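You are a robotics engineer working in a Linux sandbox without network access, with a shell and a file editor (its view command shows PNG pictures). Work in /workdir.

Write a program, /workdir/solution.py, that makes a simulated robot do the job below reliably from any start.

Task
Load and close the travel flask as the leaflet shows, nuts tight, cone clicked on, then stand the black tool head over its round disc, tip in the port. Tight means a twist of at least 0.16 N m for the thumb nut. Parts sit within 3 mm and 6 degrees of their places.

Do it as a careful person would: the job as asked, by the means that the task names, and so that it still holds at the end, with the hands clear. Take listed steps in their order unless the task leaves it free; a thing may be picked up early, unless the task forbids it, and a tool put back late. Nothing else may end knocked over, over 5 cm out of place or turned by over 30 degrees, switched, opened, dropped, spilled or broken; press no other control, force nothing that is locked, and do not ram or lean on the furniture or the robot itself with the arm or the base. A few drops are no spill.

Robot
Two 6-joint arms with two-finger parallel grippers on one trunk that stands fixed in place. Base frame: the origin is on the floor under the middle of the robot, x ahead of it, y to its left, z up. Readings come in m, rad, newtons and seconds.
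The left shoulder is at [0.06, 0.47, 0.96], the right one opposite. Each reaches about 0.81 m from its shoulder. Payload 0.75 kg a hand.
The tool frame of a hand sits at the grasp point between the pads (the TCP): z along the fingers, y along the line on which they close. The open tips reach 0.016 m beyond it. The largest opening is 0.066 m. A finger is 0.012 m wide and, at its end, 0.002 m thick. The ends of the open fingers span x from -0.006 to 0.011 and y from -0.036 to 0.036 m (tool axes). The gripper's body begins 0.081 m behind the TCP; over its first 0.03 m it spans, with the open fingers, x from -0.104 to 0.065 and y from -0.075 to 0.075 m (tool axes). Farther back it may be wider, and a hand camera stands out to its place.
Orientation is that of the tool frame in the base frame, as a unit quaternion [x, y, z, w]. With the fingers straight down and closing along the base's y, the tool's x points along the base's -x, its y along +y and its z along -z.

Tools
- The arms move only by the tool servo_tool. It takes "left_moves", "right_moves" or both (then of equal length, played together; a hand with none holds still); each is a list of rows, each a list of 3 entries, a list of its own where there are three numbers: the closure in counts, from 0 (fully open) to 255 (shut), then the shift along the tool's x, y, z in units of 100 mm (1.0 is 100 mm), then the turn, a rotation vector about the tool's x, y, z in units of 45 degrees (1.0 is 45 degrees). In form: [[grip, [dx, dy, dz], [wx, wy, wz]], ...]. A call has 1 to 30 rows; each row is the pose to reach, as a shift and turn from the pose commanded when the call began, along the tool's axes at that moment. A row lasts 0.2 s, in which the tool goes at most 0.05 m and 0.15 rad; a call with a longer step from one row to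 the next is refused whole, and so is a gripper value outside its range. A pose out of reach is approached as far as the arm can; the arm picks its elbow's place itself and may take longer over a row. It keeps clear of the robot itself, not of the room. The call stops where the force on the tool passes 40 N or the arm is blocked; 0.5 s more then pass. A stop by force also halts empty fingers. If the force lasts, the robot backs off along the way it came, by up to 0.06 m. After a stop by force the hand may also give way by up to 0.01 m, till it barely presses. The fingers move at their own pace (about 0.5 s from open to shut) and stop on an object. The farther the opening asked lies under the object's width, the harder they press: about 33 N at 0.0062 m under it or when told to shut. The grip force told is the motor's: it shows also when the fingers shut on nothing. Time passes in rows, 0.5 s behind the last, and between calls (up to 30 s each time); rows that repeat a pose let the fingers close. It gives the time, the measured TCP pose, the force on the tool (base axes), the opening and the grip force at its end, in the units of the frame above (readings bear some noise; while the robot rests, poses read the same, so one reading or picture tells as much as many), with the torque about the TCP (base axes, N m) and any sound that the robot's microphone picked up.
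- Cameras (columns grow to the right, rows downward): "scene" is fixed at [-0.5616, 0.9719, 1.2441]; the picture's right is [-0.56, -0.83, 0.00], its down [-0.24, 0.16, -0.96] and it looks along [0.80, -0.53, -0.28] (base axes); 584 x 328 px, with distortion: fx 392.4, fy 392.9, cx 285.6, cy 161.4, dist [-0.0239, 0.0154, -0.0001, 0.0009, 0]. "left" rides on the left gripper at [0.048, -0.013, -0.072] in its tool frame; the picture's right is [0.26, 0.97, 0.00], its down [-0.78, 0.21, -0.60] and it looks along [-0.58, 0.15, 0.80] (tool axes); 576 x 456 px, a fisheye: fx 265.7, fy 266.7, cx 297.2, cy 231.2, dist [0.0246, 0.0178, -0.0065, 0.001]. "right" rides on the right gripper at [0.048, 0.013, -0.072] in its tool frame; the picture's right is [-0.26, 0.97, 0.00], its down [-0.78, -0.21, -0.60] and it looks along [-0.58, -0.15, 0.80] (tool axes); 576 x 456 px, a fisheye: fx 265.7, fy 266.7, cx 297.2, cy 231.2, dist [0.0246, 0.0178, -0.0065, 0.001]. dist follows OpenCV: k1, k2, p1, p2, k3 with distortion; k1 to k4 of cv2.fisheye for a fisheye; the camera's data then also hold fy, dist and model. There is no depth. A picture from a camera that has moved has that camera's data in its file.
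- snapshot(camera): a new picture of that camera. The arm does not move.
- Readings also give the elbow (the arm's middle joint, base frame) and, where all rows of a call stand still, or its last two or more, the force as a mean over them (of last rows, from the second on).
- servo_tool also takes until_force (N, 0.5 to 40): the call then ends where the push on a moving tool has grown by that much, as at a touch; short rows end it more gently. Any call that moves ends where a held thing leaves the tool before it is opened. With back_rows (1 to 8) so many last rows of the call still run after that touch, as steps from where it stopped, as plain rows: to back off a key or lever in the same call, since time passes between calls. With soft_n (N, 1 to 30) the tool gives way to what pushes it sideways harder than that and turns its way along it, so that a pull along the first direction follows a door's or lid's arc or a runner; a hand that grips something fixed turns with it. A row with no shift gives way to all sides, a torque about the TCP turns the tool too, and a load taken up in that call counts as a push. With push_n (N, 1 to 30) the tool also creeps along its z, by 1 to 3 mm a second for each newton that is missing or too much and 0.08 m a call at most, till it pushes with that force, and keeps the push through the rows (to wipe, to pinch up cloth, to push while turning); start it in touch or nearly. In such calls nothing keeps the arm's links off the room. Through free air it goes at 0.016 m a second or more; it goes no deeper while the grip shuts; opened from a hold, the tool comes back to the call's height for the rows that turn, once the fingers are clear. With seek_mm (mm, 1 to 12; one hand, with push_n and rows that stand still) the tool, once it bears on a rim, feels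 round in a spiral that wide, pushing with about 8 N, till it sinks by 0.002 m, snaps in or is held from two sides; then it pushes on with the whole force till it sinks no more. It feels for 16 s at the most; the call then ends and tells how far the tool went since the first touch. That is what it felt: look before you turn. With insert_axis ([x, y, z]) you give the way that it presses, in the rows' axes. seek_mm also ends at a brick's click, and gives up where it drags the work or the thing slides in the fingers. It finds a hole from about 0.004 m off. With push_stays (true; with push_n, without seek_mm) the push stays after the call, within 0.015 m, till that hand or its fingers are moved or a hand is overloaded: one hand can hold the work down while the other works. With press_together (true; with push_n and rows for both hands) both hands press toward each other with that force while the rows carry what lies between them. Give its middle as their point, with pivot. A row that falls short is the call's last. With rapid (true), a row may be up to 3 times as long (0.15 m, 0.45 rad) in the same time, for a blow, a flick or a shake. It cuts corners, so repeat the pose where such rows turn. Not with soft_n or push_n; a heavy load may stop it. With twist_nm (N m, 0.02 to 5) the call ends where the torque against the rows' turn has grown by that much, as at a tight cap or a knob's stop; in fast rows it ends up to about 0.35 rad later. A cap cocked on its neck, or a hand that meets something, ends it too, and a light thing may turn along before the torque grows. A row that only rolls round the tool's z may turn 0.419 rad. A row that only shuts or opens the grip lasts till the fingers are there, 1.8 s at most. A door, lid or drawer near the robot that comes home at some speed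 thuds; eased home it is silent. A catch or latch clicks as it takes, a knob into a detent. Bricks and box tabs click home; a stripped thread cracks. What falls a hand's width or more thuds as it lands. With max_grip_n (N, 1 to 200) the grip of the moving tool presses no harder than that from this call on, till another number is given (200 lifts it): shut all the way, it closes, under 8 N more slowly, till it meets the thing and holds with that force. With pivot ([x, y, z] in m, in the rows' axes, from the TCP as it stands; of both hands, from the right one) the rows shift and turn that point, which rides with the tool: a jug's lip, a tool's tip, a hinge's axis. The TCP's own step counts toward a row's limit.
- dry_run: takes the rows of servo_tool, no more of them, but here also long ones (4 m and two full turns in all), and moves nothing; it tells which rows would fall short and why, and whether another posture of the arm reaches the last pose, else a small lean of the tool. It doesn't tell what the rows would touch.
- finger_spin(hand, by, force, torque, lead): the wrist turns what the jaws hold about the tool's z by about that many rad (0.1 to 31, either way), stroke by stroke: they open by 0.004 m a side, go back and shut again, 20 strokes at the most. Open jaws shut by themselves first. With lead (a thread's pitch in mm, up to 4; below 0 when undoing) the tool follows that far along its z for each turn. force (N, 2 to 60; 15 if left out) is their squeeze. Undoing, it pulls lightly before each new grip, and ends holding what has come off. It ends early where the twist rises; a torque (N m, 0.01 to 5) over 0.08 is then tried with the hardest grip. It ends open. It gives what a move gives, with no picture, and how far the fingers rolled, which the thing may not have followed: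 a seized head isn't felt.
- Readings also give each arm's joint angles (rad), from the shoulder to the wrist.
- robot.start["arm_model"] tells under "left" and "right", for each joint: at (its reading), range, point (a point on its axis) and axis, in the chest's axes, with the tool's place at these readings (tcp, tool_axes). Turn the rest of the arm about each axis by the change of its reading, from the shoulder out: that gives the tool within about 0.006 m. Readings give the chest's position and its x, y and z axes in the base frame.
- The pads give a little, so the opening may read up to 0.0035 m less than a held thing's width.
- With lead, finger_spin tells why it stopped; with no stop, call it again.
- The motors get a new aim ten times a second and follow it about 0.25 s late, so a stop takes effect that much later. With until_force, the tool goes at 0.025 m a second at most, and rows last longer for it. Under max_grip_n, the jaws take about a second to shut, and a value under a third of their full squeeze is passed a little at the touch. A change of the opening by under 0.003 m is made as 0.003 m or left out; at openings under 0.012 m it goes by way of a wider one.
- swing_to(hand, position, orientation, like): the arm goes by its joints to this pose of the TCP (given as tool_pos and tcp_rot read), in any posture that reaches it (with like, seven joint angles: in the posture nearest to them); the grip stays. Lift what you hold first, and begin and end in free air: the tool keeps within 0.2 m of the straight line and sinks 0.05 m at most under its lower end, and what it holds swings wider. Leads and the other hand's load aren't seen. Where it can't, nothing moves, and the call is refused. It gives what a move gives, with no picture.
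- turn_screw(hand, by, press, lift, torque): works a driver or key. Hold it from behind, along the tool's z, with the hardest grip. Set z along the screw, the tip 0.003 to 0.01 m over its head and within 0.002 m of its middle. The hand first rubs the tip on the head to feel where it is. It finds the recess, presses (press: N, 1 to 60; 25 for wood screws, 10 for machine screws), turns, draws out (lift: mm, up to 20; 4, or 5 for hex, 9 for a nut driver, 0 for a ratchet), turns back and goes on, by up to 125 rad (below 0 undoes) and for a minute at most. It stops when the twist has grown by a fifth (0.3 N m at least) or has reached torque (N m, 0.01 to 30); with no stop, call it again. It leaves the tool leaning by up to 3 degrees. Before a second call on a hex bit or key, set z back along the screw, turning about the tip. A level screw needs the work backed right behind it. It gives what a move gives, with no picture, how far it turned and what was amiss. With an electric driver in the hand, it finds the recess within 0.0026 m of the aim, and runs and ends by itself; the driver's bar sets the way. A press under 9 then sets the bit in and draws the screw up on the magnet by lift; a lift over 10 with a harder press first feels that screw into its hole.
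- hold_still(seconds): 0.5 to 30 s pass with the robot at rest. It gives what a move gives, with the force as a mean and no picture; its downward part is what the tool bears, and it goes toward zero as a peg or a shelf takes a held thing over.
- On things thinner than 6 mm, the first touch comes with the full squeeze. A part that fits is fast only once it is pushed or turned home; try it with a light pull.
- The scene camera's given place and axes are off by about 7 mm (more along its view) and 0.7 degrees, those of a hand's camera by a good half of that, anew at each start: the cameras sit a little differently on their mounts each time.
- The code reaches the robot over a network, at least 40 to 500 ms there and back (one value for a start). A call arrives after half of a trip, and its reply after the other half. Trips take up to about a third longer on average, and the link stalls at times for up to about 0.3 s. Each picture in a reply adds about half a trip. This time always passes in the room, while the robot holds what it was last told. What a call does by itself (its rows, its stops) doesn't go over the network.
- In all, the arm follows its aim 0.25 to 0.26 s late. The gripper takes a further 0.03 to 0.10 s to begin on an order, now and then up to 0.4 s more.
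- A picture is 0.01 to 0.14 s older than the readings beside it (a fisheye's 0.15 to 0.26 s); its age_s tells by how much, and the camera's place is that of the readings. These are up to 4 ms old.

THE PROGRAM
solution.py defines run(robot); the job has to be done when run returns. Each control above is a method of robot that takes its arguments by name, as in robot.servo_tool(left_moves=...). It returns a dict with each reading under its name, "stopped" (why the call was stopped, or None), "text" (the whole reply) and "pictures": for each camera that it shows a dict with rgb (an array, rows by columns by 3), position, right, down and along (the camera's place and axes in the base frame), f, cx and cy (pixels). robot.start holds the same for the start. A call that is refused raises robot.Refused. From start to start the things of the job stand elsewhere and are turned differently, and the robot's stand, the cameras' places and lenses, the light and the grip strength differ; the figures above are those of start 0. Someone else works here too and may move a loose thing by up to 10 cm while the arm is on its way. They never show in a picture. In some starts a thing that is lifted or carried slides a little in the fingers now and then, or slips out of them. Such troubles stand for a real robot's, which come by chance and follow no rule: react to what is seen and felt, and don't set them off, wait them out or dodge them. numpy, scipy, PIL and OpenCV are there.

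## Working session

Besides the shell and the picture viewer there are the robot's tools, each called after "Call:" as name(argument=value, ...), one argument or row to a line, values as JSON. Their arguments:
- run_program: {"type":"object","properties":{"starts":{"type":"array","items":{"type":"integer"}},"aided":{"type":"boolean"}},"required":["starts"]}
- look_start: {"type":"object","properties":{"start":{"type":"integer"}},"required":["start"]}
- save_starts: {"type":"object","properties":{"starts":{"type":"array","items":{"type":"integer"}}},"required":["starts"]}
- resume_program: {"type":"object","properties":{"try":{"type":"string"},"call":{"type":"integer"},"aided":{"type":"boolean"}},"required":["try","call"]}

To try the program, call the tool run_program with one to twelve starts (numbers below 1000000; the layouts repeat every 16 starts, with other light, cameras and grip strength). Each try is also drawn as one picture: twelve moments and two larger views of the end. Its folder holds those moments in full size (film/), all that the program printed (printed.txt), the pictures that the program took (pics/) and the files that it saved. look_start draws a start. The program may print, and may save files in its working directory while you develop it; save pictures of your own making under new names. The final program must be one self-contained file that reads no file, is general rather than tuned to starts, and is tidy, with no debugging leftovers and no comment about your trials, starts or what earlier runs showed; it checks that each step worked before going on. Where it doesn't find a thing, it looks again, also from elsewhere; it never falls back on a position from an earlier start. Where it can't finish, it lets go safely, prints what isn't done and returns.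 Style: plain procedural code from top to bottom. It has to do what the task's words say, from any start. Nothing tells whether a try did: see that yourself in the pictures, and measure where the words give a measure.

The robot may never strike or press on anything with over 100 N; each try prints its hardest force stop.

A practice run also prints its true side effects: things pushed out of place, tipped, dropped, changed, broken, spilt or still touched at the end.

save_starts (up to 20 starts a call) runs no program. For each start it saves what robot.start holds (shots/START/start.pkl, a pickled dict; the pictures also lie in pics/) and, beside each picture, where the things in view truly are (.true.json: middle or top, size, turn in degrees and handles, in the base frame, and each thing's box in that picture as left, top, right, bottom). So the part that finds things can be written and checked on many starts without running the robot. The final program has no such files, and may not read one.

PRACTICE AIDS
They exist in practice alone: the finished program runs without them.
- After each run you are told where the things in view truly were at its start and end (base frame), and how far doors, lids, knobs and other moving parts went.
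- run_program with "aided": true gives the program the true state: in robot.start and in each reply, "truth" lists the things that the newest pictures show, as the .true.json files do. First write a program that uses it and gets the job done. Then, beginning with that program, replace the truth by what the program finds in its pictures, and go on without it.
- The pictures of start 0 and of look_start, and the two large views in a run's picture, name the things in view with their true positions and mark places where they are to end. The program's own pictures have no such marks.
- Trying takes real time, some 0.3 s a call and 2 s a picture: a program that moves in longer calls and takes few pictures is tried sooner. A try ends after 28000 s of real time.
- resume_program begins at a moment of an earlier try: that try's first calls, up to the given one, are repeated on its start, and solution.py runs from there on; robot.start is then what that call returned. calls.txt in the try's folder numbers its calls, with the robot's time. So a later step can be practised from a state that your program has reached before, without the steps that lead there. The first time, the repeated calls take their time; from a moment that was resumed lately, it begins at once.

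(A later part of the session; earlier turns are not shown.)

```bash
cd /workdir; cat src/a_geometry.py src/b_shapes.py
```

```text
"""Load and close the travel flask, then stand the tool head in its port.

All poses are 4 x 4 matrices in the frame of the work: its origin lies on the top of the
board under the middle of the flask, x points away from the robot and z up. Each hand
finds its own place in that frame from the edges of board and flask in its pictures.
"""
from types import SimpleNamespace as Record

import cv2
import numpy as np
from scipy.spatial.transform import Rotation

MM, DEG = 1e-3, np.pi / 180
X, Y, Z = 0, 1, 2
UP = np.array([0.0, 0.0, 1.0])

cell = Record()


class Trouble(Exception):
    """A step cannot be done."""


# ---------------------------------------------------------------- geometry

def frame(rotation=np.eye(3), position=(0, 0, 0)):
    rotation, position = np.asarray(rotation, float), np.asarray(position, float)
    T = np.zeros(np.broadcast_shapes(rotation.shape[:-2], position.shape[:-1]) + (4, 4))
    T[..., :3, :3], T[..., :3, 3], T[..., 3, 3] = rotation, position, 1
    return T


def shift(x=0, y=0, z=0):
    return frame(position=np.stack(np.broadcast_arrays(x, y, z), -1))


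def turn(axis, angle):
    i, j = (axis + 1) % 3, (axis + 2) % 3
    T = frame(position=np.zeros(np.shape(angle) + (3,)))
    T[..., i, i] = T[..., j, j] = np.cos(angle)
    T[..., j, i] = np.sin(angle)
    T[..., i, j] = -T[..., j, i]
    return T


def nudge(step):
    """The pose change for a shift and a rotation vector, six numbers in all."""
    step = np.array(step, float)
    return frame(Rotation.from_rotvec(step[..., 3:]).as_matrix(), step[..., :3])


def gap(A, B):
    """The six numbers that nudge pose A to pose B."""
    T = inverse(A) @ B
    return np.concatenate([T[..., :3, 3], Rotation.from_matrix(T[..., :3, :3]).as_rotvec()], -1)


def inverse(T):
    back = np.swapaxes(T[..., :3, :3], -1, -2)
    return frame(back, -(back @ T[..., :3, 3:])[..., 0])


def apply(T, points):
    return np.asarray(points) @ np.swapaxes(T[..., :3, :3], -1, -2) + T[..., None, :3, 3]


def length(v):
    return np.linalg.norm(v, axis=-1)


def unit(v):
    return v / (length(v)[..., None] + 1e-12)


def lean(T):
    """The angle between a pose's z axis and the vertical."""
    return np.arccos(np.clip(T[..., 2, 2], -1, 1))


def tipped(T, axis):
    """Pose T turned about its origin, the shortest way, till its z runs along the axis."""
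    about = np.cross(T[:3, 2], axis)
    angle = np.arctan2(length(about), T[:3, 2] @ axis)
    return frame(Rotation.from_rotvec(unit(about) * angle).as_matrix() @ T[:3, :3], T[:3, 3])


def between(A, B, share):
    """Poses on the straight way from A to B."""
    return A @ nudge(np.multiply.outer(share, gap(A, B)))


def circle(radius, z, count, x=0, y=0):
    """Points on a level circle, each with its tangent."""
    a = np.arange(count) * 2 * np.pi / count
    return np.c_[x + radius * np.cos(a), y + radius * np.sin(a), z + 0 * a, -np.sin(a), np.cos(a), 0 * a]


def line(start, end, count):
    """Points on a straight line, each with its tangent."""
    start, end = np.array(start, float), np.array(end, float)
    share = (np.arange(count)[:, None] + 0.5) / count
    return np.c_[start + (end - start) * share, np.tile(unit(end - start), (count, 1))]


def apply_to_curve(T, curve):
    return np.c_[apply(T, curve[:, :3]), curve[:, 3:] @ T[:3, :3].T]


def spread(shifts, turns):
    """A pose covariance from standard deviations in mm and degrees."""
    return np.diag(np.r_[np.ones(3) * shifts * MM, np.ones(3) * turns * DEG] ** 2)
# ---------------------------------------------------------------- shapes of the things

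CELL_SIZE, HALO = 0.5 * MM, 60 * MM
BENCH, FLANGE, FLOOR, STUD_TOP, STUD_OFFSET = -8 * MM, 90 * MM, 38 * MM, 112 * MM, 83.1 * MM
LID_TOP, RECESS, DISC_TOP = 12 * MM, 5.5 * MM, 9 * MM
RING_OFFSET = 36.1 * MM
BOARD = np.array([[-109.3, -379.5], [109.3, 329.7]]) * MM
BENCH_TOP = np.array([[-150, -560], [250, 350]]) * MM

# Boxes that the hands stay out of: bench, board, console, leaflet stand, lamps, dewar, pegs.
FURNITURE = np.array([
    [[-152, -1200, -300], [900, 900, -8]],
    [[-110, -380, -9], [110, 330, 0]],
    [[255, -700, -9], [900, 900, 190]],
    [[-152, 365, -9], [900, 900, 190]],
    [[152, -440, -9], [255, -368, 170]],
    [[100, -600, -9], [255, -448, 170]],
    [[-200, -1200, -9], [900, -640, 190]],
    [[-51, -280, -1], [-45, -274, 8]],
    [[-75, -228, -1], [-69, -222, 8]],
]) * MM


def solid(profile, rims, sides):
    """A turned body from its (radius, height) profile in mm.

    rims and sides name the corners and stretches of the profile that show as edges.
    """
    profile = np.array(profile, float) * MM
    radius, height = profile.max(0)
    filled = np.zeros((round((height + 2 * HALO) / CELL_SIZE), round((radius + HALO) / CELL_SIZE)), np.uint8)
    cv2.fillPoly(filled, [np.round((profile + [0, HALO]) / CELL_SIZE * 16).astype(np.int32)], 1, shift=4)
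    outside, inside = (cv2.distanceTransform(image, cv2.DIST_L2, 5) for image in (1 - filled, filled))
    field = np.where(filled, 1 - inside, outside) * CELL_SIZE
    skin = []
    for a, b in zip(profile, np.roll(profile, -1, 0)):
        for r, z in np.linspace(a, b, int(length(b - a) / (14 * MM)) + 1, endpoint=False):
            skin.append(circle(r, z, int(np.clip(r / (0.9 * MM), 1, 32)))[:, :3])
    return Record(profile=profile, rims=rims, sides=sides, radius=radius, height=height, field=field,
                  skin=np.vstack(skin), middle=shift(z=height / 2), size=np.hypot(radius, height / 2),
                  holes=np.zeros((0, 6)), bare=None)


PUCK = solid([(0, 0), (25, 0), (25, 16), (6.1, 16), (6.1, 44), (0, 44)], [1, 2, 4], [1, 3])
NUT = solid([(2.7, 0), (7, 0), (7, 5), (12, 5), (12, 15), (2.7, 15)], [0, 1, 3, 4, 5], [1, 3])
CONE = solid([(13, 0), (27, 0), (27, 3), (18.9, 27), (8.5, 27), (6.1, 24.5), (6.1, 12), (13, 12)],
             [1, 3, 4], [2])
DISC = solid([(7, 0), (55.3, 0), (55.3, 9), (12.9, 9), (12.9, 20), (7, 20)], [2, 4, 5], [3])
LID = solid([(48.3, 0), (97, 0), (97, 11.3), (96.4, 12), (56.6, 12), (56.6, 5.5), (48.3, 5.5)], [3, 4, 6], [])
LID.holes = np.vstack([circle(3.15 * MM, LID_TOP, 16, y=y) for y in (-STUD_OFFSET, STUD_OFFSET)])
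# Circles within which a part does not show its colour.
CONE.bare, LID.bare = (18.9 * MM, 27 * MM), (48.3 * MM, RECESS)
TOOL = solid([(0, 0), (4.8, 0), (4.8, 45), (15, 45), (15, 138), (20, 138), (20, 152), (28.2, 152),
              (28.2, 185), (0, 185)], [1, 3, 5, 7, 8], [1, 3, 5, 7])
FLASK = solid([(0, 0), (80, 0), (80, 50), (98, 50), (98, 88.8), (96.8, 90), (69, 90), (68, 89), (68, 38),
               (0, 38)], [5, 7], [])
STUD = solid([(0, 0), (2.5, 0), (2.5, 22), (0, 22)], [], [])

# How a loose part may lie: lean in degrees, in how many directions, and the odds of it.
PUCK.postures = [(0, 1, 1), (18, 6, 0.85), (90, 10, 0.5), (122, 10, 0.5)]
NUT.postures = [(0, 1, 1), (45, 8, 0.7), (90, 8, 0.7), (180, 1, 0.6), (135, 8, 0.4)]
CONE.postures = [(0, 1, 1), (16, 6, 0.7), (180, 1, 0.5), (108, 10, 0.4)]
DISC.postures = LID.postures = [(0, 1, 1)]
TOOL.postures = [(83, 48, 1)]
for shape_, tries_, wobble_ in ((PUCK, 12, 8), (NUT, 40, 12), (CONE, 14, 7), (DISC, 3, 3), (LID, 3, 2), (TOOL, 10, 3)):
    shape_.tries, shape_.wobble = tries_, wobble_
PEGS = [(solid([(0, 0), (2.5, 0), (2.5, 8), (0, 8)], [], []), shift(x * MM, y * MM)) for x, y in ((-48, -277), (-72, -225))]
FIXTURES = [(FLASK, np.eye(4)), (STUD, shift(0, -STUD_OFFSET, FLANGE)), (STUD, shift(0, STUD_OFFSET, FLANGE))]


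def distance(shape, T, points):
    """How far points lie outside a body at pose T; 0 or less within it."""
    local = (points - T[:3, 3]) @ T[:3, :3]
    rows = np.clip((local[..., 2] + HALO) / CELL_SIZE + 0.5, 0, shape.field.shape[0] - 1)
    columns = np.minimum(np.hypot(local[..., 0], local[..., 1]) / CELL_SIZE + 0.5, shape.field.shape[1] - 1)
    return shape.field[rows.astype(int), columns.astype(int)]


def screened(shape, T, eye, points):
    """Which points a body at pose T hides from the eye."""
    way = unit(eye - points)
    to_middle = (T @ shape.middle)[:3, 3] - points
    along = (to_middle * way).sum(1)
    half = np.sqrt(np.maximum(shape.size ** 2 - (to_middle ** 2).sum(1) + along ** 2, 0))
    near, far = np.maximum(along - half, 0.7 * MM), np.minimum(along + half, length(eye - points))
    hidden = far > near
    depth = near[hidden, None] + (far - near)[hidden, None] * np.linspace(0, 1, 60) ** 1.5
    hidden[hidden] = (distance(shape, T, points[hidden, None] + way[hidden, None] * depth[..., None]) < 0).any(1)
    return hidden


def outline(shape, T, eye):
    """The edges of a body at pose T that face the eye, as points with tangents."""
    local = apply(inverse(T), [eye])[0]
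    curves = [shape.holes]
    for r, z in shape.profile[shape.rims]:
        curves.append(circle(r, z, int(np.clip(r / (0.45 * MM), 14, 90))))
    for i in shape.sides:
        (r0, z0), (r1, z1) = shape.profile[i:i + 2]
        cosine = (r0 + (local[2] - z0) * (r1 - r0) / (z1 - z0)) / (length(local[:2]) + 1e-9)
        if abs(cosine) < 0.93:
            for a in np.arctan2(local[1], local[0]) + np.arccos(cosine) * np.array([-1, 1]):
                curves.append(line((r0 * np.cos(a), r0 * np.sin(a), z0), (r1 * np.cos(a), r1 * np.sin(a), z1),
                                   int(3 + abs(z1 - z0) / (4 * MM))))
    curve = apply_to_curve(T, np.vstack(curves))
    return curve[~screened(shape, T, eye, curve[:, :3])]


def ground(points):
    """The height of the board or the bench under points."""
    on_board = ((points[..., :2] > BOARD[0]) & (points[..., :2] < BOARD[1])).all(-1)
    return np.where(on_board, 0, BENCH)


# A finger in cross sections, in mm: z, its span in x, and its thickness.
FINGER = np.array([(16, -4, 9, 2.5), (10, -6, 11, 4.5), (3, -9, 12, 8), (-5, -12, 14, 11), (-14, -15, 16, 15),
                   (-25, -19, 19, 20), (-37, -23, 23, 24), (-50, -27, 27, 27), (-68, -22, 22, 30)]) * MM
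PAD_MIDDLE, FINGER_TIP, FULL_OPENING = 2.5 * MM, 16 * MM, 66 * MM


def box_skin(low, high):
    """Points on the faces of a box given in mm."""
    counts = [int((b - a) / 22) + 2 for a, b in zip(low, high)]
    grid = np.stack(np.meshgrid(*map(np.linspace, low, high, counts)), -1).reshape(-1, 3)
    return grid[((grid == low) | (grid == high)).any(1)] * MM


# The gripper's rail, its two cameras and the wrist.
PALM = np.vstack([box_skin((-32, -75, -102), (20, 75, -70)), box_skin((36, -28, -90), (65, 28, -64)),
                  box_skin((-108, -22, -138), (-50, 22, -88)), box_skin((-32, -42, -200), (32, 42, -135))[::2]])


def finger_points(opening):
    """Points round the cross sections of both fingers: finger, section, point, xyz."""
    z, low, high, thick = FINGER.T[..., None]
    across, out = np.array([[0, 0.5, 1, 1, 0.5, 0], [0, 0, 0, 1, 1, 1]])
    one = np.stack(np.broadcast_arrays(low + (high - low) * across, opening / 2 + thick * out, z), -1)
    return np.stack([one, one * [1, -1, 1]])


def finger_edges(opening):
    """The edges of the fingers that their hand's camera sees."""
    one = np.vstack([line((8.25, 2.72, 15), (16.41, 19.68, -25), 20), line((-21.72, 5.47, -40), (-2.32, 0.16, 14), 30),
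                     line((-1.2, -0.1, 16), (6.2, -0.05, 16), 6)])
    one[:, :3] = one[:, :3] * MM + [0, opening / 2, 0]
    return np.vstack([one, one * [1, -1, 1, -1, 1, -1]])
```

```bash
cd /workdir; cat src/c_arm.py src/d_vision.py
```

```text
# ---------------------------------------------------------------- model of an arm

ELBOW_OFFSET, UPPER_ARM, FOREARM, HAND = 0.05955, 0.3, 0.3, 0.1997
LOWEST = np.array([-1.7, -1.0, 0.56, -1.9, 0.3, -2.99])
HIGHEST = np.array([1.7, 1.15, 2.8, 1.9, 2.12, 2.99])
SAG = np.array([0, 2.45, 2.45, 8, 8, 0]) * 1e-3
SLACK = np.array([4, 10.5, 7.5, 2.5, 2.5, 5]) * 1e-3
STICK = np.array([6, 14, 11, 7, 7, 9]) * 1e-3

# What an arm learns about itself from its pictures: where its shoulder stands, the offsets of its
# joint readings, how its joints yield to weight, the error left near the present pose, and how
# its camera sits.
BASE, OFFSET, YIELD, LOCAL, MOUNT = (slice(i, i + 6) for i in range(0, 30, 6))
DOUBT = np.r_[[12 * MM] * 2, 6 * MM, [0.4 * DEG] * 2, 2 * DEG,
              np.array([1.2, 1.2, 1.5, 2, 1.5, 3]) * DEG,
              np.array([0.01, 0.08, 0.3, 0.8, 0.8, 0.01]) * DEG,
              [0.8 * MM] * 3, [0.2 * DEG] * 3,
              [4 * MM] * 3, [0.3 * DEG] * 3]


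def links(q):
    """The poses of elbow, wrist and tool as seen from the shoulder, for joint angles q."""
    q = np.moveaxis(np.asarray(q), -1, 0)
    elbow = turn(Z, q[0]) @ turn(Y, q[1]) @ shift(ELBOW_OFFSET, 0, UPPER_ARM)
    wrist = elbow @ turn(Y, q[2]) @ shift(z=FOREARM) @ turn(Z, q[3])
    return elbow, wrist, wrist @ turn(Y, q[4]) @ turn(Z, q[5]) @ shift(z=HAND)


def forward(q):
    return links(q)[2]


def backward(T):
    """The joint angles for a tool pose as seen from the shoulder; straight if it is too far."""
    wrist = T[..., :3, 3] - HAND * T[..., :3, 2]
    upper, crank = np.hypot(ELBOW_OFFSET, UPPER_ARM), np.arctan2(ELBOW_OFFSET, UPPER_ARM)
    bend = np.arccos(np.clip((length(wrist) ** 2 - upper ** 2 - FOREARM ** 2) / (2 * upper * FOREARM), -1, 1))
    waist = np.arctan2(wrist[..., 1], wrist[..., 0])
    shoulder = (np.arctan2(length(wrist[..., :2]), wrist[..., 2]) - crank
                - np.arctan2(FOREARM * np.sin(bend), upper + FOREARM * np.cos(bend)))
    rest = turn(Y, -shoulder - bend - crank) @ turn(Z, -waist) @ T
    return np.stack([waist, shoulder, bend + crank, np.arctan2(rest[..., 1, 2], rest[..., 0, 2]), lean(rest),
                     np.arctan2(rest[..., 2, 1], -rest[..., 2, 0])], -1)


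def joint_axes(q):
    """For each joint a point on its axis and the axis' direction."""
    elbow, wrist, tool = links(q)
    at_elbow, at_wrist = elbow[..., :3, 3], wrist[..., :3, 3]
    points = np.stack([0 * at_elbow, 0 * at_elbow, at_elbow, at_wrist, at_wrist, at_wrist], -2)
    axes = np.stack([0 * at_elbow + UP, elbow[..., :3, 1], elbow[..., :3, 1], wrist[..., :3, 2], wrist[..., :3, 1],
                     tool[..., :3, 2]], -2)
    return points, axes


def torques(q, point, force):
    """The torque about each joint of a force that acts at a point of the hand."""
    points, axes = joint_axes(q)
    return (np.cross(point[..., None, :] - points, force) * axes).sum(-1)


def weight(q):
    """The torque of the arm's own weight about each joint."""
    elbow, wrist, tool = (T[..., :3, 3] for T in links(q))
    return (torques(q, elbow / 2, -7.8 * UP) * (np.arange(6) < 2)
            + torques(q, (elbow + wrist) / 2, -7.8 * UP) * (np.arange(6) < 3)
            + torques(q, (wrist + tool) / 2, -8.8 * UP))


def tool_pose(arm, q=None, state=None):
    """Where the tool truly is when the joints read q."""
    q = arm.q if q is None else q
    state = arm.state if state is None else state
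    true = q + state[..., OFFSET] + state[..., YIELD] * weight(q)
    return arm.base @ nudge(state[..., BASE]) @ forward(true) @ nudge(state[..., LOCAL])


def camera_pose(arm, q=None, state=None):
    state = arm.state if state is None else state
    return tool_pose(arm, q, state) @ arm.mount @ nudge(state[..., MOUNT])


def joints_for(arm, T):
    """What the joints read when the tool truly is at pose T."""
    true = backward(inverse(arm.base @ nudge(arm.state[BASE])) @ T @ inverse(nudge(arm.state[LOCAL])))
    q = true - arm.state[OFFSET]
    return q - arm.state[YIELD] * weight(q)


def in_reach(q):
    return ((q > LOWEST) & (q < HIGHEST)).all(-1)


def take_readings(reply):
    """Keep each arm's readings; the tool's position refines the coarsely rounded joint angles."""
    for arm in cell.arms:
        q = np.array(reply[arm.name + "_joint angles"])[[0, 1, 3, 4, 5, 6]] * arm.signs
        tool = forward(q)[:3, 3]
        slope = torques(q, np.tile(tool, (3, 1)), np.eye(3)[:, None])
        miss = np.array(reply[arm.name + "_tool_pos"]) - arm.shoulder - tool
        arm.q = q + slope.T @ np.linalg.solve(slope @ slope.T + 0.2 ** 2 * np.eye(3), miss)
        arm.opening = reply[arm.name + "_width"]
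        arm.force = np.array(reply.get(arm.name + "_mean force", reply[arm.name + "_wrist_force"]))


def new_arm(name, side):
    right, along = np.array([0.2563 * side, 0.9666, 0]), np.array([-0.5768, 0.153 * side, 0.8024])
    axes = Rotation.from_matrix(np.c_[right, np.cross(along, right), along]).as_matrix()
    shoulder = np.array([0.06, 0.47 * side, 0.96])
    return Record(name=name, side=side, shoulder=shoulder, signs=np.array([-side, 1, 1, -side, 1, -side]),
                  base=frame(position=shoulder), mount=frame(axes, (0.0484, -0.013 * side, -0.0723)),
                  state=np.zeros(30), doubt=np.diag(DOUBT ** 2), looked_from=None, parked=False, grip=0, part=None,
                  board_colour=np.array([150, 160, 175]))
# ---------------------------------------------------------------- pictures

def new_view(arm, picture):
    rgb = np.asarray(picture["rgb"])
    return Record(arm=arm, q=arm.q, opening=arm.opening, rgb=rgb, camera=camera_pose(arm),
                  image=cv2.GaussianBlur(np.sqrt(rgb.astype(np.float32) / 255), (0, 0), 0.7),
                  focal=np.array([picture["f"], picture["fy"]]), centre=np.array([picture["cx"], picture["cy"]]),
                  lens=np.r_[picture["dist"][::-1], 1], free=np.ones(rgb.shape[:2], np.uint8))


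def project(view, points):
    """The pixels at which points appear in a fisheye picture."""
    local = (points - view.camera[:3, 3]) @ view.camera[:3, :3]
    off = length(local[..., :2]) + 1e-12
    angle = np.minimum(np.arctan2(off, local[..., 2]), 1.6)
    return local[..., :2] * (angle * np.polyval(view.lens, angle ** 2) / off)[..., None] * view.focal + view.centre


def sample(image, pixels):
    """An image's values at a table of pixels; 0 outside it."""
    table = np.atleast_2d(pixels[..., 0]), np.atleast_2d(pixels[..., 1])
    values = cv2.remap(image, *(t.astype(np.float32) for t in table), cv2.INTER_LINEAR)
    return values.reshape(pixels.shape[:-1] + image.shape[2:])


def mask_fingers(view):
    """Mark the pixels that show the room: within the lens' circle and not behind a finger."""
    rows, columns = view.free.shape
    free = np.zeros_like(view.free)
    cv2.circle(free, (round(view.centre[0]), round(view.centre[1])), round(1.12 * view.focal[0]), 1, -1)
    free[:3] = free[rows - 3:] = free[:, :3] = free[:, columns - 3:] = 0
    tool = view.camera @ inverse(view.arm.mount @ nudge(view.arm.state[MOUNT]))
    for finger in project(view, apply(tool, finger_points(view.opening))):
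        for a, b in zip(finger, finger[1:]):
            cv2.fillConvexPoly(free, cv2.convexHull(np.round(np.r_[a, b]).astype(np.int32)), 0)
    view.free = cv2.erode(free, np.ones((5, 5), np.uint8))


def bodies(without=()):
    """Shape and pose of the flask and of all parts whose places are known."""
    return FIXTURES + [(part.shape, pose_of(part)) for part in cell.parts
                       if part.pose is not None and not any(part is other for other in without)]


def pose_of(part):
    return tool_pose(part.arm) @ part.in_hand if part.arm else part.pose


def visible(view, points, screens):
    seen = sample(view.free, project(view, points)) > 0
    for shape, T in screens:
        seen[seen] = ~screened(shape, T, view.camera[:3, 3], points[seen])
    return seen


def edge_strengths(view, curve, pivot, cover, dark_side):
    """Scan the picture across a curve.

    Returns the strength of the edges at half-pixel steps, and how far each point of the curve
    moves along its scan when the pivot is nudged.
    """
    points = curve[:, :3]
    pixels = project(view, points)
    along = unit(project(view, points + 1e-4 * curve[:, 3:]) - pixels)
    across = along[:, ::-1] * [1, -1]
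    pull = np.stack([((project(view, points + 1e-4 * axis) - pixels) * across).sum(1) for axis in np.eye(3)], 1) / 1e-4
    slope = np.c_[pull @ pivot[:3, :3], np.cross(points - pivot[:3, 3], pull) @ pivot[:3, :3]]
    scan = pixels[:, None] + across[:, None] * (np.arange(-2 * cover, 2 * cover + 1) / 2)[:, None]
    shade = sum(sample(view.image, scan + k * along[:, None]) for k in (-1, 0, 1)) / 3
    change = np.gradient(shade, 0.5, axis=1)
    strength = np.maximum(change.sum(2), 0) / np.sqrt(3) if dark_side else length(change)
    return strength * sample(view.free, scan), slope


def search_step(strength, slope, start, covariance, rng):
    """The nudge that lays the most points on edges, by ever narrower random sampling."""
    cover = strength.shape[1] // 2
    merit = (strength / (strength + 0.025)).astype(np.float32)
    rows, stiffness = np.arange(len(merit)), np.linalg.inv(covariance)
    mean, scatter = np.zeros(6), covariance
    for _ in range(7):
        blur = np.clip(0.45 * np.sqrt(((slope @ scatter) * slope).sum(1).mean()), 1.5, 9)
        steps = mean + rng.standard_normal((1000, 6)) @ np.linalg.cholesky(scatter).T
        columns = np.clip(steps @ (2 * slope.T) + cover + 0.5, 0, 2 * cover).astype(int)
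        score = cv2.GaussianBlur(merit, (0, 1), blur)[rows, columns].mean(1)
        score -= 0.002 * (((start + steps) @ stiffness) * (start + steps)).sum(1)
        best = steps[np.argsort(-score)[:35]]
        mean, scatter = best.mean(0), 1.4 * np.cov(best.T) + 1e-6 * covariance
    return mean


def nearest_edges(strength, window):
    """For each scan the offset, in pixels, and the strength of the best edge near its middle."""
    offsets = (np.arange(strength.shape[1]) - strength.shape[1] // 2) / 2
    before, middle, after = strength[:, :-2], strength[:, 1:-1], strength[:, 2:]
    peaks = middle * (middle >= before) * (middle > after)
    best = np.arange(len(peaks)), np.argmax(peaks * np.exp(-0.5 * (offsets[1:-1] / window) ** 2), 1)
    a, b, c = before[best], middle[best], after[best]
    return offsets[1:-1][best[1]] + 0.5 * np.clip(0.5 * (a - c) / (a - 2 * b + c - 1e-9), -1, 1), peaks[best]


def fit(edges, views, guess, covariance, dark_side=False):
    """Move a body from a guessed pose till its edges lie on edges in the pictures.

    edges(T, view) gives the curve that the body shows at pose T. The result tells the pose, how
    firmly the pictures fix it, how many points were in view and what share of them found an edge.
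    """
    T, rng, stiffness = guess, np.random.default_rng(0), np.linalg.inv(covariance)
    result = Record(pose=guess, firmness=np.zeros((6, 6)), count=0, support=0.0)
    for search, window in ((1, 0), (0.12, 0), (0, 2), (0, 1.3), (0, 1), (0, 1)):
        curves = [(view, edges(T, view)) for view in views]
        scans = [edge_strengths(view, curve, T, 50 if search else 4, dark_side) for view, curve in curves if len(curve)]
        if sum(len(slope) for _, slope in scans) < 12:
            return result
        strength, slope = (np.vstack(column) for column in zip(*scans))
        if search:
            few = slice(None, None, len(slope) // 260 + 1)
            T = T @ nudge(search_step(strength[few], slope[few], gap(guess, T) * search ** 0.5, covariance * search, rng))
            continue
        offset, peak = nearest_edges(strength, window)
        sharp, step = np.clip(peak / 0.008 - 0.7, 0, 1), np.zeros(6)
        for _ in range(4):
            trust = sharp / (1 + ((offset - slope @ step) / window) ** 2) ** 2
            firmness = slope.T @ (slope * trust[:, None])
            step = np.linalg.solve(firmness + stiffness, slope.T @ (trust * offset) - stiffness @ gap(guess, T))
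        T = T @ nudge(step)
    return Record(pose=T, firmness=firmness, count=len(slope), support=trust.mean())


def learn(arm, predict, measured, firmness):
    """Kalman update of an arm's state from a fitted camera pose; predict maps states to that pose."""
    for _ in range(3):
        now = predict(arm.state)
        slope = gap(now, predict(arm.state + 1e-5 * np.eye(30))).T / 1e-5
        covariance = slope @ arm.doubt @ slope.T
        gain = arm.doubt @ slope.T @ np.linalg.inv(covariance)
        arm.state = arm.state + gain @ gap(now, measured)
    left = np.linalg.inv(np.linalg.inv(covariance) + firmness)
    arm.doubt = arm.doubt - gain @ (covariance - left) @ gain.T


def calibrate_mount(arm, views):
    """Find how the camera sits on the hand from the outlines of the fingers."""
    for view in views:
        view.camera = arm.mount
    found = fit(lambda T, view: apply_to_curve(T @ inverse(arm.mount), finger_edges(view.opening)),
                views, arm.mount, np.diag(DOUBT[MOUNT] ** 2), dark_side=True)
    if found.support < 0.5:
        return False
    learn(arm, lambda state: arm.mount @ nudge(state[..., MOUNT]), arm.mount @ inverse(found.pose) @ arm.mount,
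          found.firmness * 4)
    return True


(X0, Y0), (X1, Y1) = BOARD
LANDMARKS = np.vstack([line((X0, Y0, 0), (X0, Y1, 0), 110), line((X1, Y0, 0), (X1, Y1, 0), 110),
                       line((X0, Y0, 0), (X1, Y0, 0), 40), line((X0, Y1, 0), (X1, Y1, 0), 40),
                       circle(96.8 * MM, FLANGE, 130), circle(68.3 * MM, FLANGE, 60)])


def localise(view):
    """Find the camera's pose from the edges of board and flask, and let the arm learn from it."""
    arm = view.arm
    if arm.looked_from is not None:
        kept = np.ones(30)
        kept[LOCAL] = np.exp(-length((view.q - arm.looked_from) * [4, 4, 4, 2, 2, 1]) - 0.05)
        arm.state = arm.state * kept
        arm.doubt = arm.doubt * np.outer(kept, kept) + np.diag((1 - kept ** 2) * DOUBT ** 2)
    arm.looked_from = view.q
    view.camera = guess = camera_pose(arm, view.q)
    mask_fingers(view)
    slope = gap(guess, camera_pose(arm, view.q, arm.state + 1e-5 * np.eye(30))).T / 1e-5
    screens = bodies()

    def edges(T, view):
        moved = apply_to_curve(T @ inverse(guess), LANDMARKS)
        seen = Record(**{**vars(view), "camera": guess @ inverse(T) @ guess})
        return moved[visible(seen, LANDMARKS[:, :3], screens)]

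    found = fit(edges, [view], guess, slope @ arm.doubt @ slope.T)
    view.support = found.support
    view.localised = found.support > 0.4 and found.count > 30
    if view.localised:
        learn(arm, lambda state: camera_pose(arm, view.q, state), guess @ inverse(found.pose) @ guess, found.firmness)
        view.camera = camera_pose(arm, view.q)
    return view.localised


def level_grid(low, high, z, step):
    x, y = np.meshgrid(np.arange(low[0], high[0], step), np.arange(low[1], high[1], step), indexing="ij")
    return np.stack([x, y, np.full_like(x, z)], -1)


def ring_response(image, radii, step):
    """For each cell of a top view, how much of circles with these radii round it runs along edges."""
    dx, dy = (cv2.Sobel(image, cv2.CV_32F, *order) / 8 for order in ((0, 1), (1, 0)))
    power = (dx ** 2 + dy ** 2).sum(2)
    scale = np.sqrt(power) / (np.sqrt(power) + 0.03) / (power + 1e-9)
    half = int(max(radii) / step) + 4
    x, y = np.mgrid[-half:half + 1, -half:half + 1] * step
    band = sum(np.exp(-0.5 * ((np.hypot(x, y) - r) / (0.6 * step + 0.015 * r)) ** 2) for r in radii)
    band, angle = band / band.sum(), 2 * np.arctan2(y, x)
    return (cv2.filter2D((dx ** 2 - dy ** 2).sum(2) * scale, -1, band * np.cos(angle))
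            + cv2.filter2D(2 * (dx * dy).sum(2) * scale, -1, band * np.sin(angle)))


def spot_flask(view):
    """Where a picture shows the flask's two rims, as a point in the frame of the view's camera pose."""
    step = 2 * MM
    grid = level_grid((0.15, -0.4), (0.8, 0.6), BOARD_HEIGHT + FLANGE, step)
    response = ring_response(sample(view.image, project(view, grid)), (68 * MM, 97 * MM), step)
    return grid[np.unravel_index(response.argmax(), response.shape)] - FLANGE * UP, response.max()


BOARD_HEIGHT = 0.808
```

```bash
cd /workdir; cat src/e_parts.py src/f_plan.py
```

```text
# ---------------------------------------------------------------- finding the parts

HUES = {"teal": (186, 22, 0.3), "purple": (266, 22, 0.25), "orange": (23, 16, 0.4), "brass": (42, 14, 0.25)}


def ramp(value, low, high):
    return np.clip((value - low) / (high - low), 0, 1)


def balance_colours(view):
    """Keep hue, saturation and brightness of a picture, judged against the grey-blue of the board."""
    points = level_grid(BOARD[0] + 8 * MM, BOARD[1] - 8 * MM, 0, 15 * MM).reshape(-1, 3)
    points = points[visible(view, points, bodies())]
    if len(points) > 25:
        view.arm.board_colour = np.median(sample(view.rgb, project(view, points)), 0)
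    balanced = cv2.GaussianBlur(view.rgb, (3, 3), 0) * [0.84, 0.91, 1.0] / view.arm.board_colour
    view.hsv = cv2.cvtColor(balanced.astype(np.float32), cv2.COLOR_RGB2HSV)
    view.glare = view.rgb.min(2) > 245


def likeness(view, colour):
    """How much each pixel looks like a part's colour."""
    hue, saturation, value = cv2.split(view.hsv)
    white = np.maximum(ramp(value, 1.03, 1.2), view.glare) * ramp(saturation, 0.32, 0.22)
    if colour == "white":
        return white
    if colour == "black":
        return ramp(value, 0.72, 0.58) * ramp(saturation, 0.33, 0.22)
    middle, width, least = HUES[colour]
    tinted = ramp(abs(hue - middle), 1.3 * width, 0.7 * width) * ramp(saturation, 0.6 * least, least)
    return np.maximum(tinted, 0.7 * white) if colour == "brass" else tinted


def silhouette(view, shape, T):
    mask = np.zeros_like(view.free)
    rims = [project(view, apply(T, circle(r, z, 32)[:, :3])) for r, z in shape.profile]
    for a, b, (_, rise) in zip(rims, rims[1:], np.diff(shape.profile, axis=0)):
        if rise > 0:
            cv2.fillConvexPoly(mask, cv2.convexHull(np.round(np.r_[a, b] * 16).astype(np.int32)), 1, shift=4)
    return mask


def prospect(view, part):
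    """A view readied for one part: where its colour shows, and which pixels other things take up."""
    others = bodies([part])
    free = view.free.copy()
    for shape, T in others[len(FIXTURES):] + others[:1]:
        if part.pose is None or not screened(shape, T, pose_of(part)[:3, 3] * 2 - view.camera[:3, 3],
                                             view.camera[None, :3, 3]).any():
            free &= 1 - silhouette(view, shape, T)
    return Record(**vars(view), like=likeness(view, part.colour), open=free, others=others)


def colour_match(view, shape, T):
    """The share of the part's colour within its silhouette, less that just outside, and the pixels seen."""
    inside = silhouette(view, shape, T)
    reach = 2 * int(4 * MM * view.focal[0] / length((T @ shape.middle)[:3, 3] - view.camera[:3, 3])) + 3
    around = (cv2.dilate(inside, np.ones((reach, reach), np.uint8)) - inside) & view.open
    if shape.bare:
        bare = np.zeros_like(inside)
        cv2.fillPoly(bare, [np.round(project(view, apply(T, circle(*shape.bare, 24)[:, :3]))).astype(np.int32)], 1)
        inside, around = inside & (1 - bare), around | bare & view.open
    inside &= view.free
    return cv2.mean(view.like, inside)[0] - cv2.mean(view.like, around)[0], inside.sum()


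def fit_part(part, views, guess, shifts, turns):
    """Fit a part to pictures from a guess that is good to so many mm and degrees, and rate the fit."""
    shape, back = part.shape, inverse(part.shape.middle)

    def edges(T, view):
        curve = outline(shape, T @ back, view.camera[:3, 3])
        return curve[visible(view, curve[:, :3], view.others)]

    found = fit(edges, views, guess @ shape.middle, spread(shifts, turns))
    found.pose = found.pose @ back
    matches, areas = np.array([colour_match(view, shape, found.pose) for view in views]).T
    found.colour = matches @ areas / (areas.sum() + 1)
    found.score = found.support + found.colour
    return found


def hover_gap(part, T):
    """How far a part at pose T floats over whatever is under it."""
    skin = apply(T, part.shape.skin)
    return min([(skin[:, 2] - ground(skin)).min()] + [distance(*body, skin).min() for body in bodies([part])])


def postures(part):
    """The ways in which a part may lie, each a turn of its upright pose, with their odds."""
    for tilt, headings, odds in part.shape.postures:
        for heading in np.arange(headings) * 2 * np.pi / headings:
            yield turn(Z, heading) @ turn(Y, tilt * DEG) @ turn(Z, -heading), odds


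def resting(shape, posture, point):
    """The pose of a body that rests in a posture with its middle over a point."""
    T = shift(point[0], point[1]) @ posture @ inverse(shape.middle)
    skin = apply(T, shape.skin)
    return shift(z=(ground(skin) - skin[:, 2]).max()) @ T


def guesses(part, views, low, high):
    """Poses, best first, at which a part's footprint covers a patch of its colour."""
    step, shape = 2 * MM, part.shape
    grid = level_grid(low, high, min(0.7 * shape.height, 16 * MM), step)
    pixels = [project(view, grid) for view in views]
    weights = [sample(view.open, at) / length(grid - view.camera[:3, 3]) ** 4 for view, at in zip(views, pixels)]
    colour = sum(sample(view.like, at) * w for view, at, w in zip(views, pixels, weights)) / (sum(weights) + 1)
    half = int(1.5 * shape.size / step) + 2
    column = level_grid([-half * step] * 2, [(half + 0.5) * step] * 2, 0, step)
    found = []
    for posture, odds in postures(part):
        T = posture @ inverse(shape.middle)
        inside = np.any([distance(shape, T, column + z * UP) <= 0 for z in (-12 * MM, -4 * MM, 0, 4 * MM)], 0)
        around = cv2.dilate(inside.astype(np.uint8), np.ones((11, 11), np.uint8)) > cv2.dilate(
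            inside.astype(np.uint8), np.ones((3, 3), np.uint8))
        response = cv2.filter2D(colour, -1, inside / inside.sum() - 0.8 * around / around.sum(),
                                borderType=cv2.BORDER_CONSTANT)
        for _ in range(3):
            at = np.unravel_index(response.argmax(), response.shape)
            if response[at] > 0.12:
                found.append((response[at] * odds, resting(shape, posture, grid[at]), odds))
            response[length(grid - grid[at]) < 1.3 * shape.radius] = 0
    return [guess[1:] for guess in sorted(found, key=lambda guess: -guess[0])]


def best_views(views, shape, T, count):
    """The views that show most of a body, and nearest."""
    skin = apply(T, shape.skin[::3])
    worth = np.array([visible(view, skin, view.others).mean() ** 2 / length(skin.mean(0) - view.camera[:3, 3])
                      for view in views])
    return [views[i] for i in np.argsort(-worth)[:count] if worth[i] >= 0.4 * worth.max()]


def detect(part, views, low=BENCH_TOP[0], high=BENCH_TOP[1]):
    """Search pictures for a loose part within a rectangle; the best fit, or None."""
    views, best = [prospect(view, part) for view in views], None
    for guess, odds in guesses(part, views, low, high)[:part.shape.tries]:
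        found = fit_part(part, best_views(views, part.shape, guess, 3), guess, 5, (part.shape.wobble,) * 2 + (0.1,))
        found.score -= 0.1 * ramp(abs(hover_gap(part, found.pose)), 2 * MM, 12 * MM) * 3 + 0.15 * (1 - odds)
        if best is None or found.score > best.score:
            best = found
    return best
# ---------------------------------------------------------------- planning

BACK_OFF, HOP_COST = 45 * MM, 1.2
ROUND = turn(Z, np.arange(24) * 15 * DEG)
MARGINS = np.r_[np.tile(np.repeat(np.interp(FINGER[:, 0], (-0.05, 0.01), (4 * MM, 0.8 * MM)), 6), 2),
                np.full(len(PALM), 4 * MM)]


def pinch(height, lowest, pitch, middle=PAD_MIDDLE):
    """The hand's pose on a turned part, gripping across its axis with the tips no lower than lowest.

    With a positive pitch the hand leans so that its camera is raised.
    """
    beyond = (height - lowest - 6.5 * MM * abs(np.sin(pitch))) / max(abs(np.cos(pitch)), 0.2)
    return shift(z=height) @ turn(Y, np.pi + pitch) @ shift(-middle, 0, np.clip(beyond, 3 * MM, 11 * MM) - FINGER_TIP)


def allow_grips(shape, width, room, grips, spins=ROUND):
    """Give a shape its grips, each a pose of the hand and a cost, and the turns that leave it alike."""
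    shape.width, shape.opening, shape.spins = width * MM, min(width * MM + room * MM, FULL_OPENING), spins
    shape.grips, shape.grip_costs = (np.array(column) for column in zip(*grips))


PITCHES = np.array([-52, -46, -40, -32, -24, -16, -8, 0, 8, 16, 24, 31, 37]) * DEG
allow_grips(PUCK, 12.2, 14, [(pinch(37.5 * MM, 28 * MM, p), 0) for p in PITCHES])
allow_grips(NUT, 24, 12, [(pinch(10.5 * MM, 4 * MM, p, PAD_MIDDLE * (p != 0)), 0) for p in PITCHES])
allow_grips(DISC, 25.8, 14, [(pinch(16 * MM, 10.8 * MM, p), 0) for p in PITCHES])
allow_grips(CONE, 53.5, 13, [(pinch(8 * MM, 2.5 * MM, p), 0) for p in PITCHES])
allow_grips(TOOL, 30, 14, [(pinch(z * MM, 0, side * p * DEG), ((130 - z) / 45) ** 2) for side in (-1, 1)
                           for z, p in ((106, 52), (112, 62), (116, 72), (121, 81), (124, 90), (124, 102),
                                        (124, 114), (124, 126), (100, 102), (100, 114), (100, 126))])
allow_grips(LID, 48.7, 16, [(turn(Z, side * a * DEG) @ shift(0, side * 0 + 72.6 * MM) @ turn(Z, np.pi * (side < 0))
                             @ pinch(5 * MM, 1 * MM, p * DEG) , 0)
                            for side in (-1, 1) for a in (-32, -48) for p in (-15, 0, 15)], ROUND[::12])


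def room_at(points, without=()):
    """How far points are from the furniture and from all bodies but some parts."""
    low, high = points.reshape(-1, 3).min(0) - HALO / 2, points.reshape(-1, 3).max(0) + HALO / 2
    room = np.full(points.shape[:-1], HALO / 2)
    for corner, opposite in FURNITURE:
        if (corner < high).all() and (opposite > low).all():
            room = np.minimum(room, np.maximum(corner - points, points - opposite).max(-1))
    for shape, T in bodies(without):
        middle = (T @ shape.middle)[:3, 3]
        if length(middle - np.clip(middle, low, high)) < shape.size:
            room = np.minimum(room, distance(shape, T, points))
    return room


def clearance(arm, q, opening, without=(), load=None):
    """How much room the arm has to spare in postures q; load are points of a carried thing."""
    tool = tool_pose(arm, q)
    hand = apply(tool, np.vstack([finger_points(opening).reshape(-1, 3), PALM]))
    elbow, wrist = ((arm.base @ nudge(arm.state[BASE]) @ T)[..., None, :3, 3] for T in links(q + arm.state[OFFSET])[:2])
    forearm = wrist + (elbow - wrist) * np.linspace(0, 0.8, 9)[:, None] - 22 * MM * UP
    spare = np.minimum((room_at(hand, without) - MARGINS).min(-1), room_at(forearm, without).min(-1) - 15 * MM)
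    return spare if load is None else np.minimum(spare, room_at(apply(tool, load), without).min(-1))


def posture_cost(arm, T):
    """How awkward tool poses are: leaning, with a low camera, stretched or near a joint's end."""
    q = joints_for(arm, T)
    camera_height = unit(T[..., :3, :3] @ arm.mount[:3, 3])[..., 2]
    cost = (0.8 * (np.pi - lean(T)) ** 2 + 1.5 * ramp(camera_height, 0.75, -0.25) + 0.6 * ramp(q[..., 2], 0.85, 0.55)
            + 0.4 * ramp(q[..., 4], 0.7, 0.3) + 0.08 * q[..., 3] ** 2 + 0.015 * q[..., 5] ** 2)
    return np.where(in_reach(q), cost, np.inf), q


def working_cost(arm, part, T, rise):
    """The cost of taking or leaving a part with the hand at poses T; the part moves straight up by rise."""
    cost, q = posture_cost(arm, T)
    for away in (shift(z=rise) @ T, T @ shift(z=-BACK_OFF)):
        beside = joints_for(arm, away)
        cost[~in_reach(beside + [0, 0, 0.08, 0, 0, 0]) & ~in_reach(beside) | (abs(beside - q).max(-1) > 0.7)] = np.inf
    fine = np.isfinite(cost)
    if fine.any():
        spare = clearance(arm, q[fine], part.shape.opening, [part])
        cost[fine] += np.where(spare > 0, 0.7 * ramp(spare, 5 * MM, 0) ** 2, np.inf)
    return cost


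def grip_table(part, T, rise):
    """For a part at pose T, the cost of each arm, grip and spin."""
    poses = T @ part.shape.spins @ part.shape.grips[:, None]
    return np.array([working_cost(arm, part, poses, rise) for arm in cell.arms]) + part.shape.grip_costs[:, None]


def free_spots(part):
    """Poses on the board in which a part can be put down for a new grip."""
    shape = part.shape
    if shape is TOOL:
        points = level_grid((-0.05, -0.29), (0.06, -0.15), 0, 0.045).reshape(-1, 3)
        ways = [spin @ shift(z=1) @ turn(Y, lean(part.pose)) for spin in ROUND[::3]]
        spots = [resting(shape, frame((tipped(part.pose, way[:3, 2]))[:3, :3]), p) for p in points for way in ways]
    else:
        points = level_grid(BOARD[0] + 14 * MM, (BOARD[1, 0], 0.3 if shape is LID else 0), 0, 0.015).reshape(-1, 3)
        spots = [frame(tipped(part.pose, UP)[:3, :3], p) for p in points]
    others, rated = bodies([part]) + PEGS, []
    for T in spots:
        skin = apply(T, shape.skin)
        room = min(distance(*body, skin).min() for body in others)
        edge = min((skin[:, :2] - BOARD[0]).min(), (BOARD[1] - skin[:, :2]).min())
        if room > 7 * MM and edge > min(0, 14 * MM - 0.8 * shape.radius):
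            rated.append((T, 0.6 * ramp(room, 22 * MM, 5 * MM) + 0.3 * ramp(edge, 10 * MM, -10 * MM)))
    return rated


def plan(part, goal):
    """The next hop of the cheapest way to a goal: arm, hand pose, and where the part goes."""
    take = grip_table(part, part.pose, part.rise)
    put = grip_table(part, goal.pose, goal.rise).min(-1) * goal.weight + goal.grip_costs
    ways = [(take.min(-1) + put, goal.pose)]
    if ways[0][0].min() > take.min() + put.min() + HOP_COST or not np.isfinite(ways[0][0].min()):
        spots = free_spots(part)
        tables = np.array([grip_table(part, T, 30 * MM).min(-1) + cost for T, cost in spots]).reshape((-1,) + put.shape)
        onward = np.minimum(put, (tables + (tables + put).min((1, 2), keepdims=True)).min(0, initial=np.inf) + HOP_COST)
        ways += [(take.min(-1) + table + (table + onward).min() + HOP_COST, T) for table, (T, _) in zip(tables, spots)]
    costs, place = min(ways, key=lambda way: way[0].min())
    if not np.isfinite(costs.min()):
        return None
    side, grip = np.unravel_index(costs.argmin(), costs.shape)
    return Record(arm=cell.arms[side], grip=part.shape.spins[take[side, grip].argmin()] @ part.shape.grips[grip],
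                  place=place, last=place is goal.pose, cost=costs.min())
```

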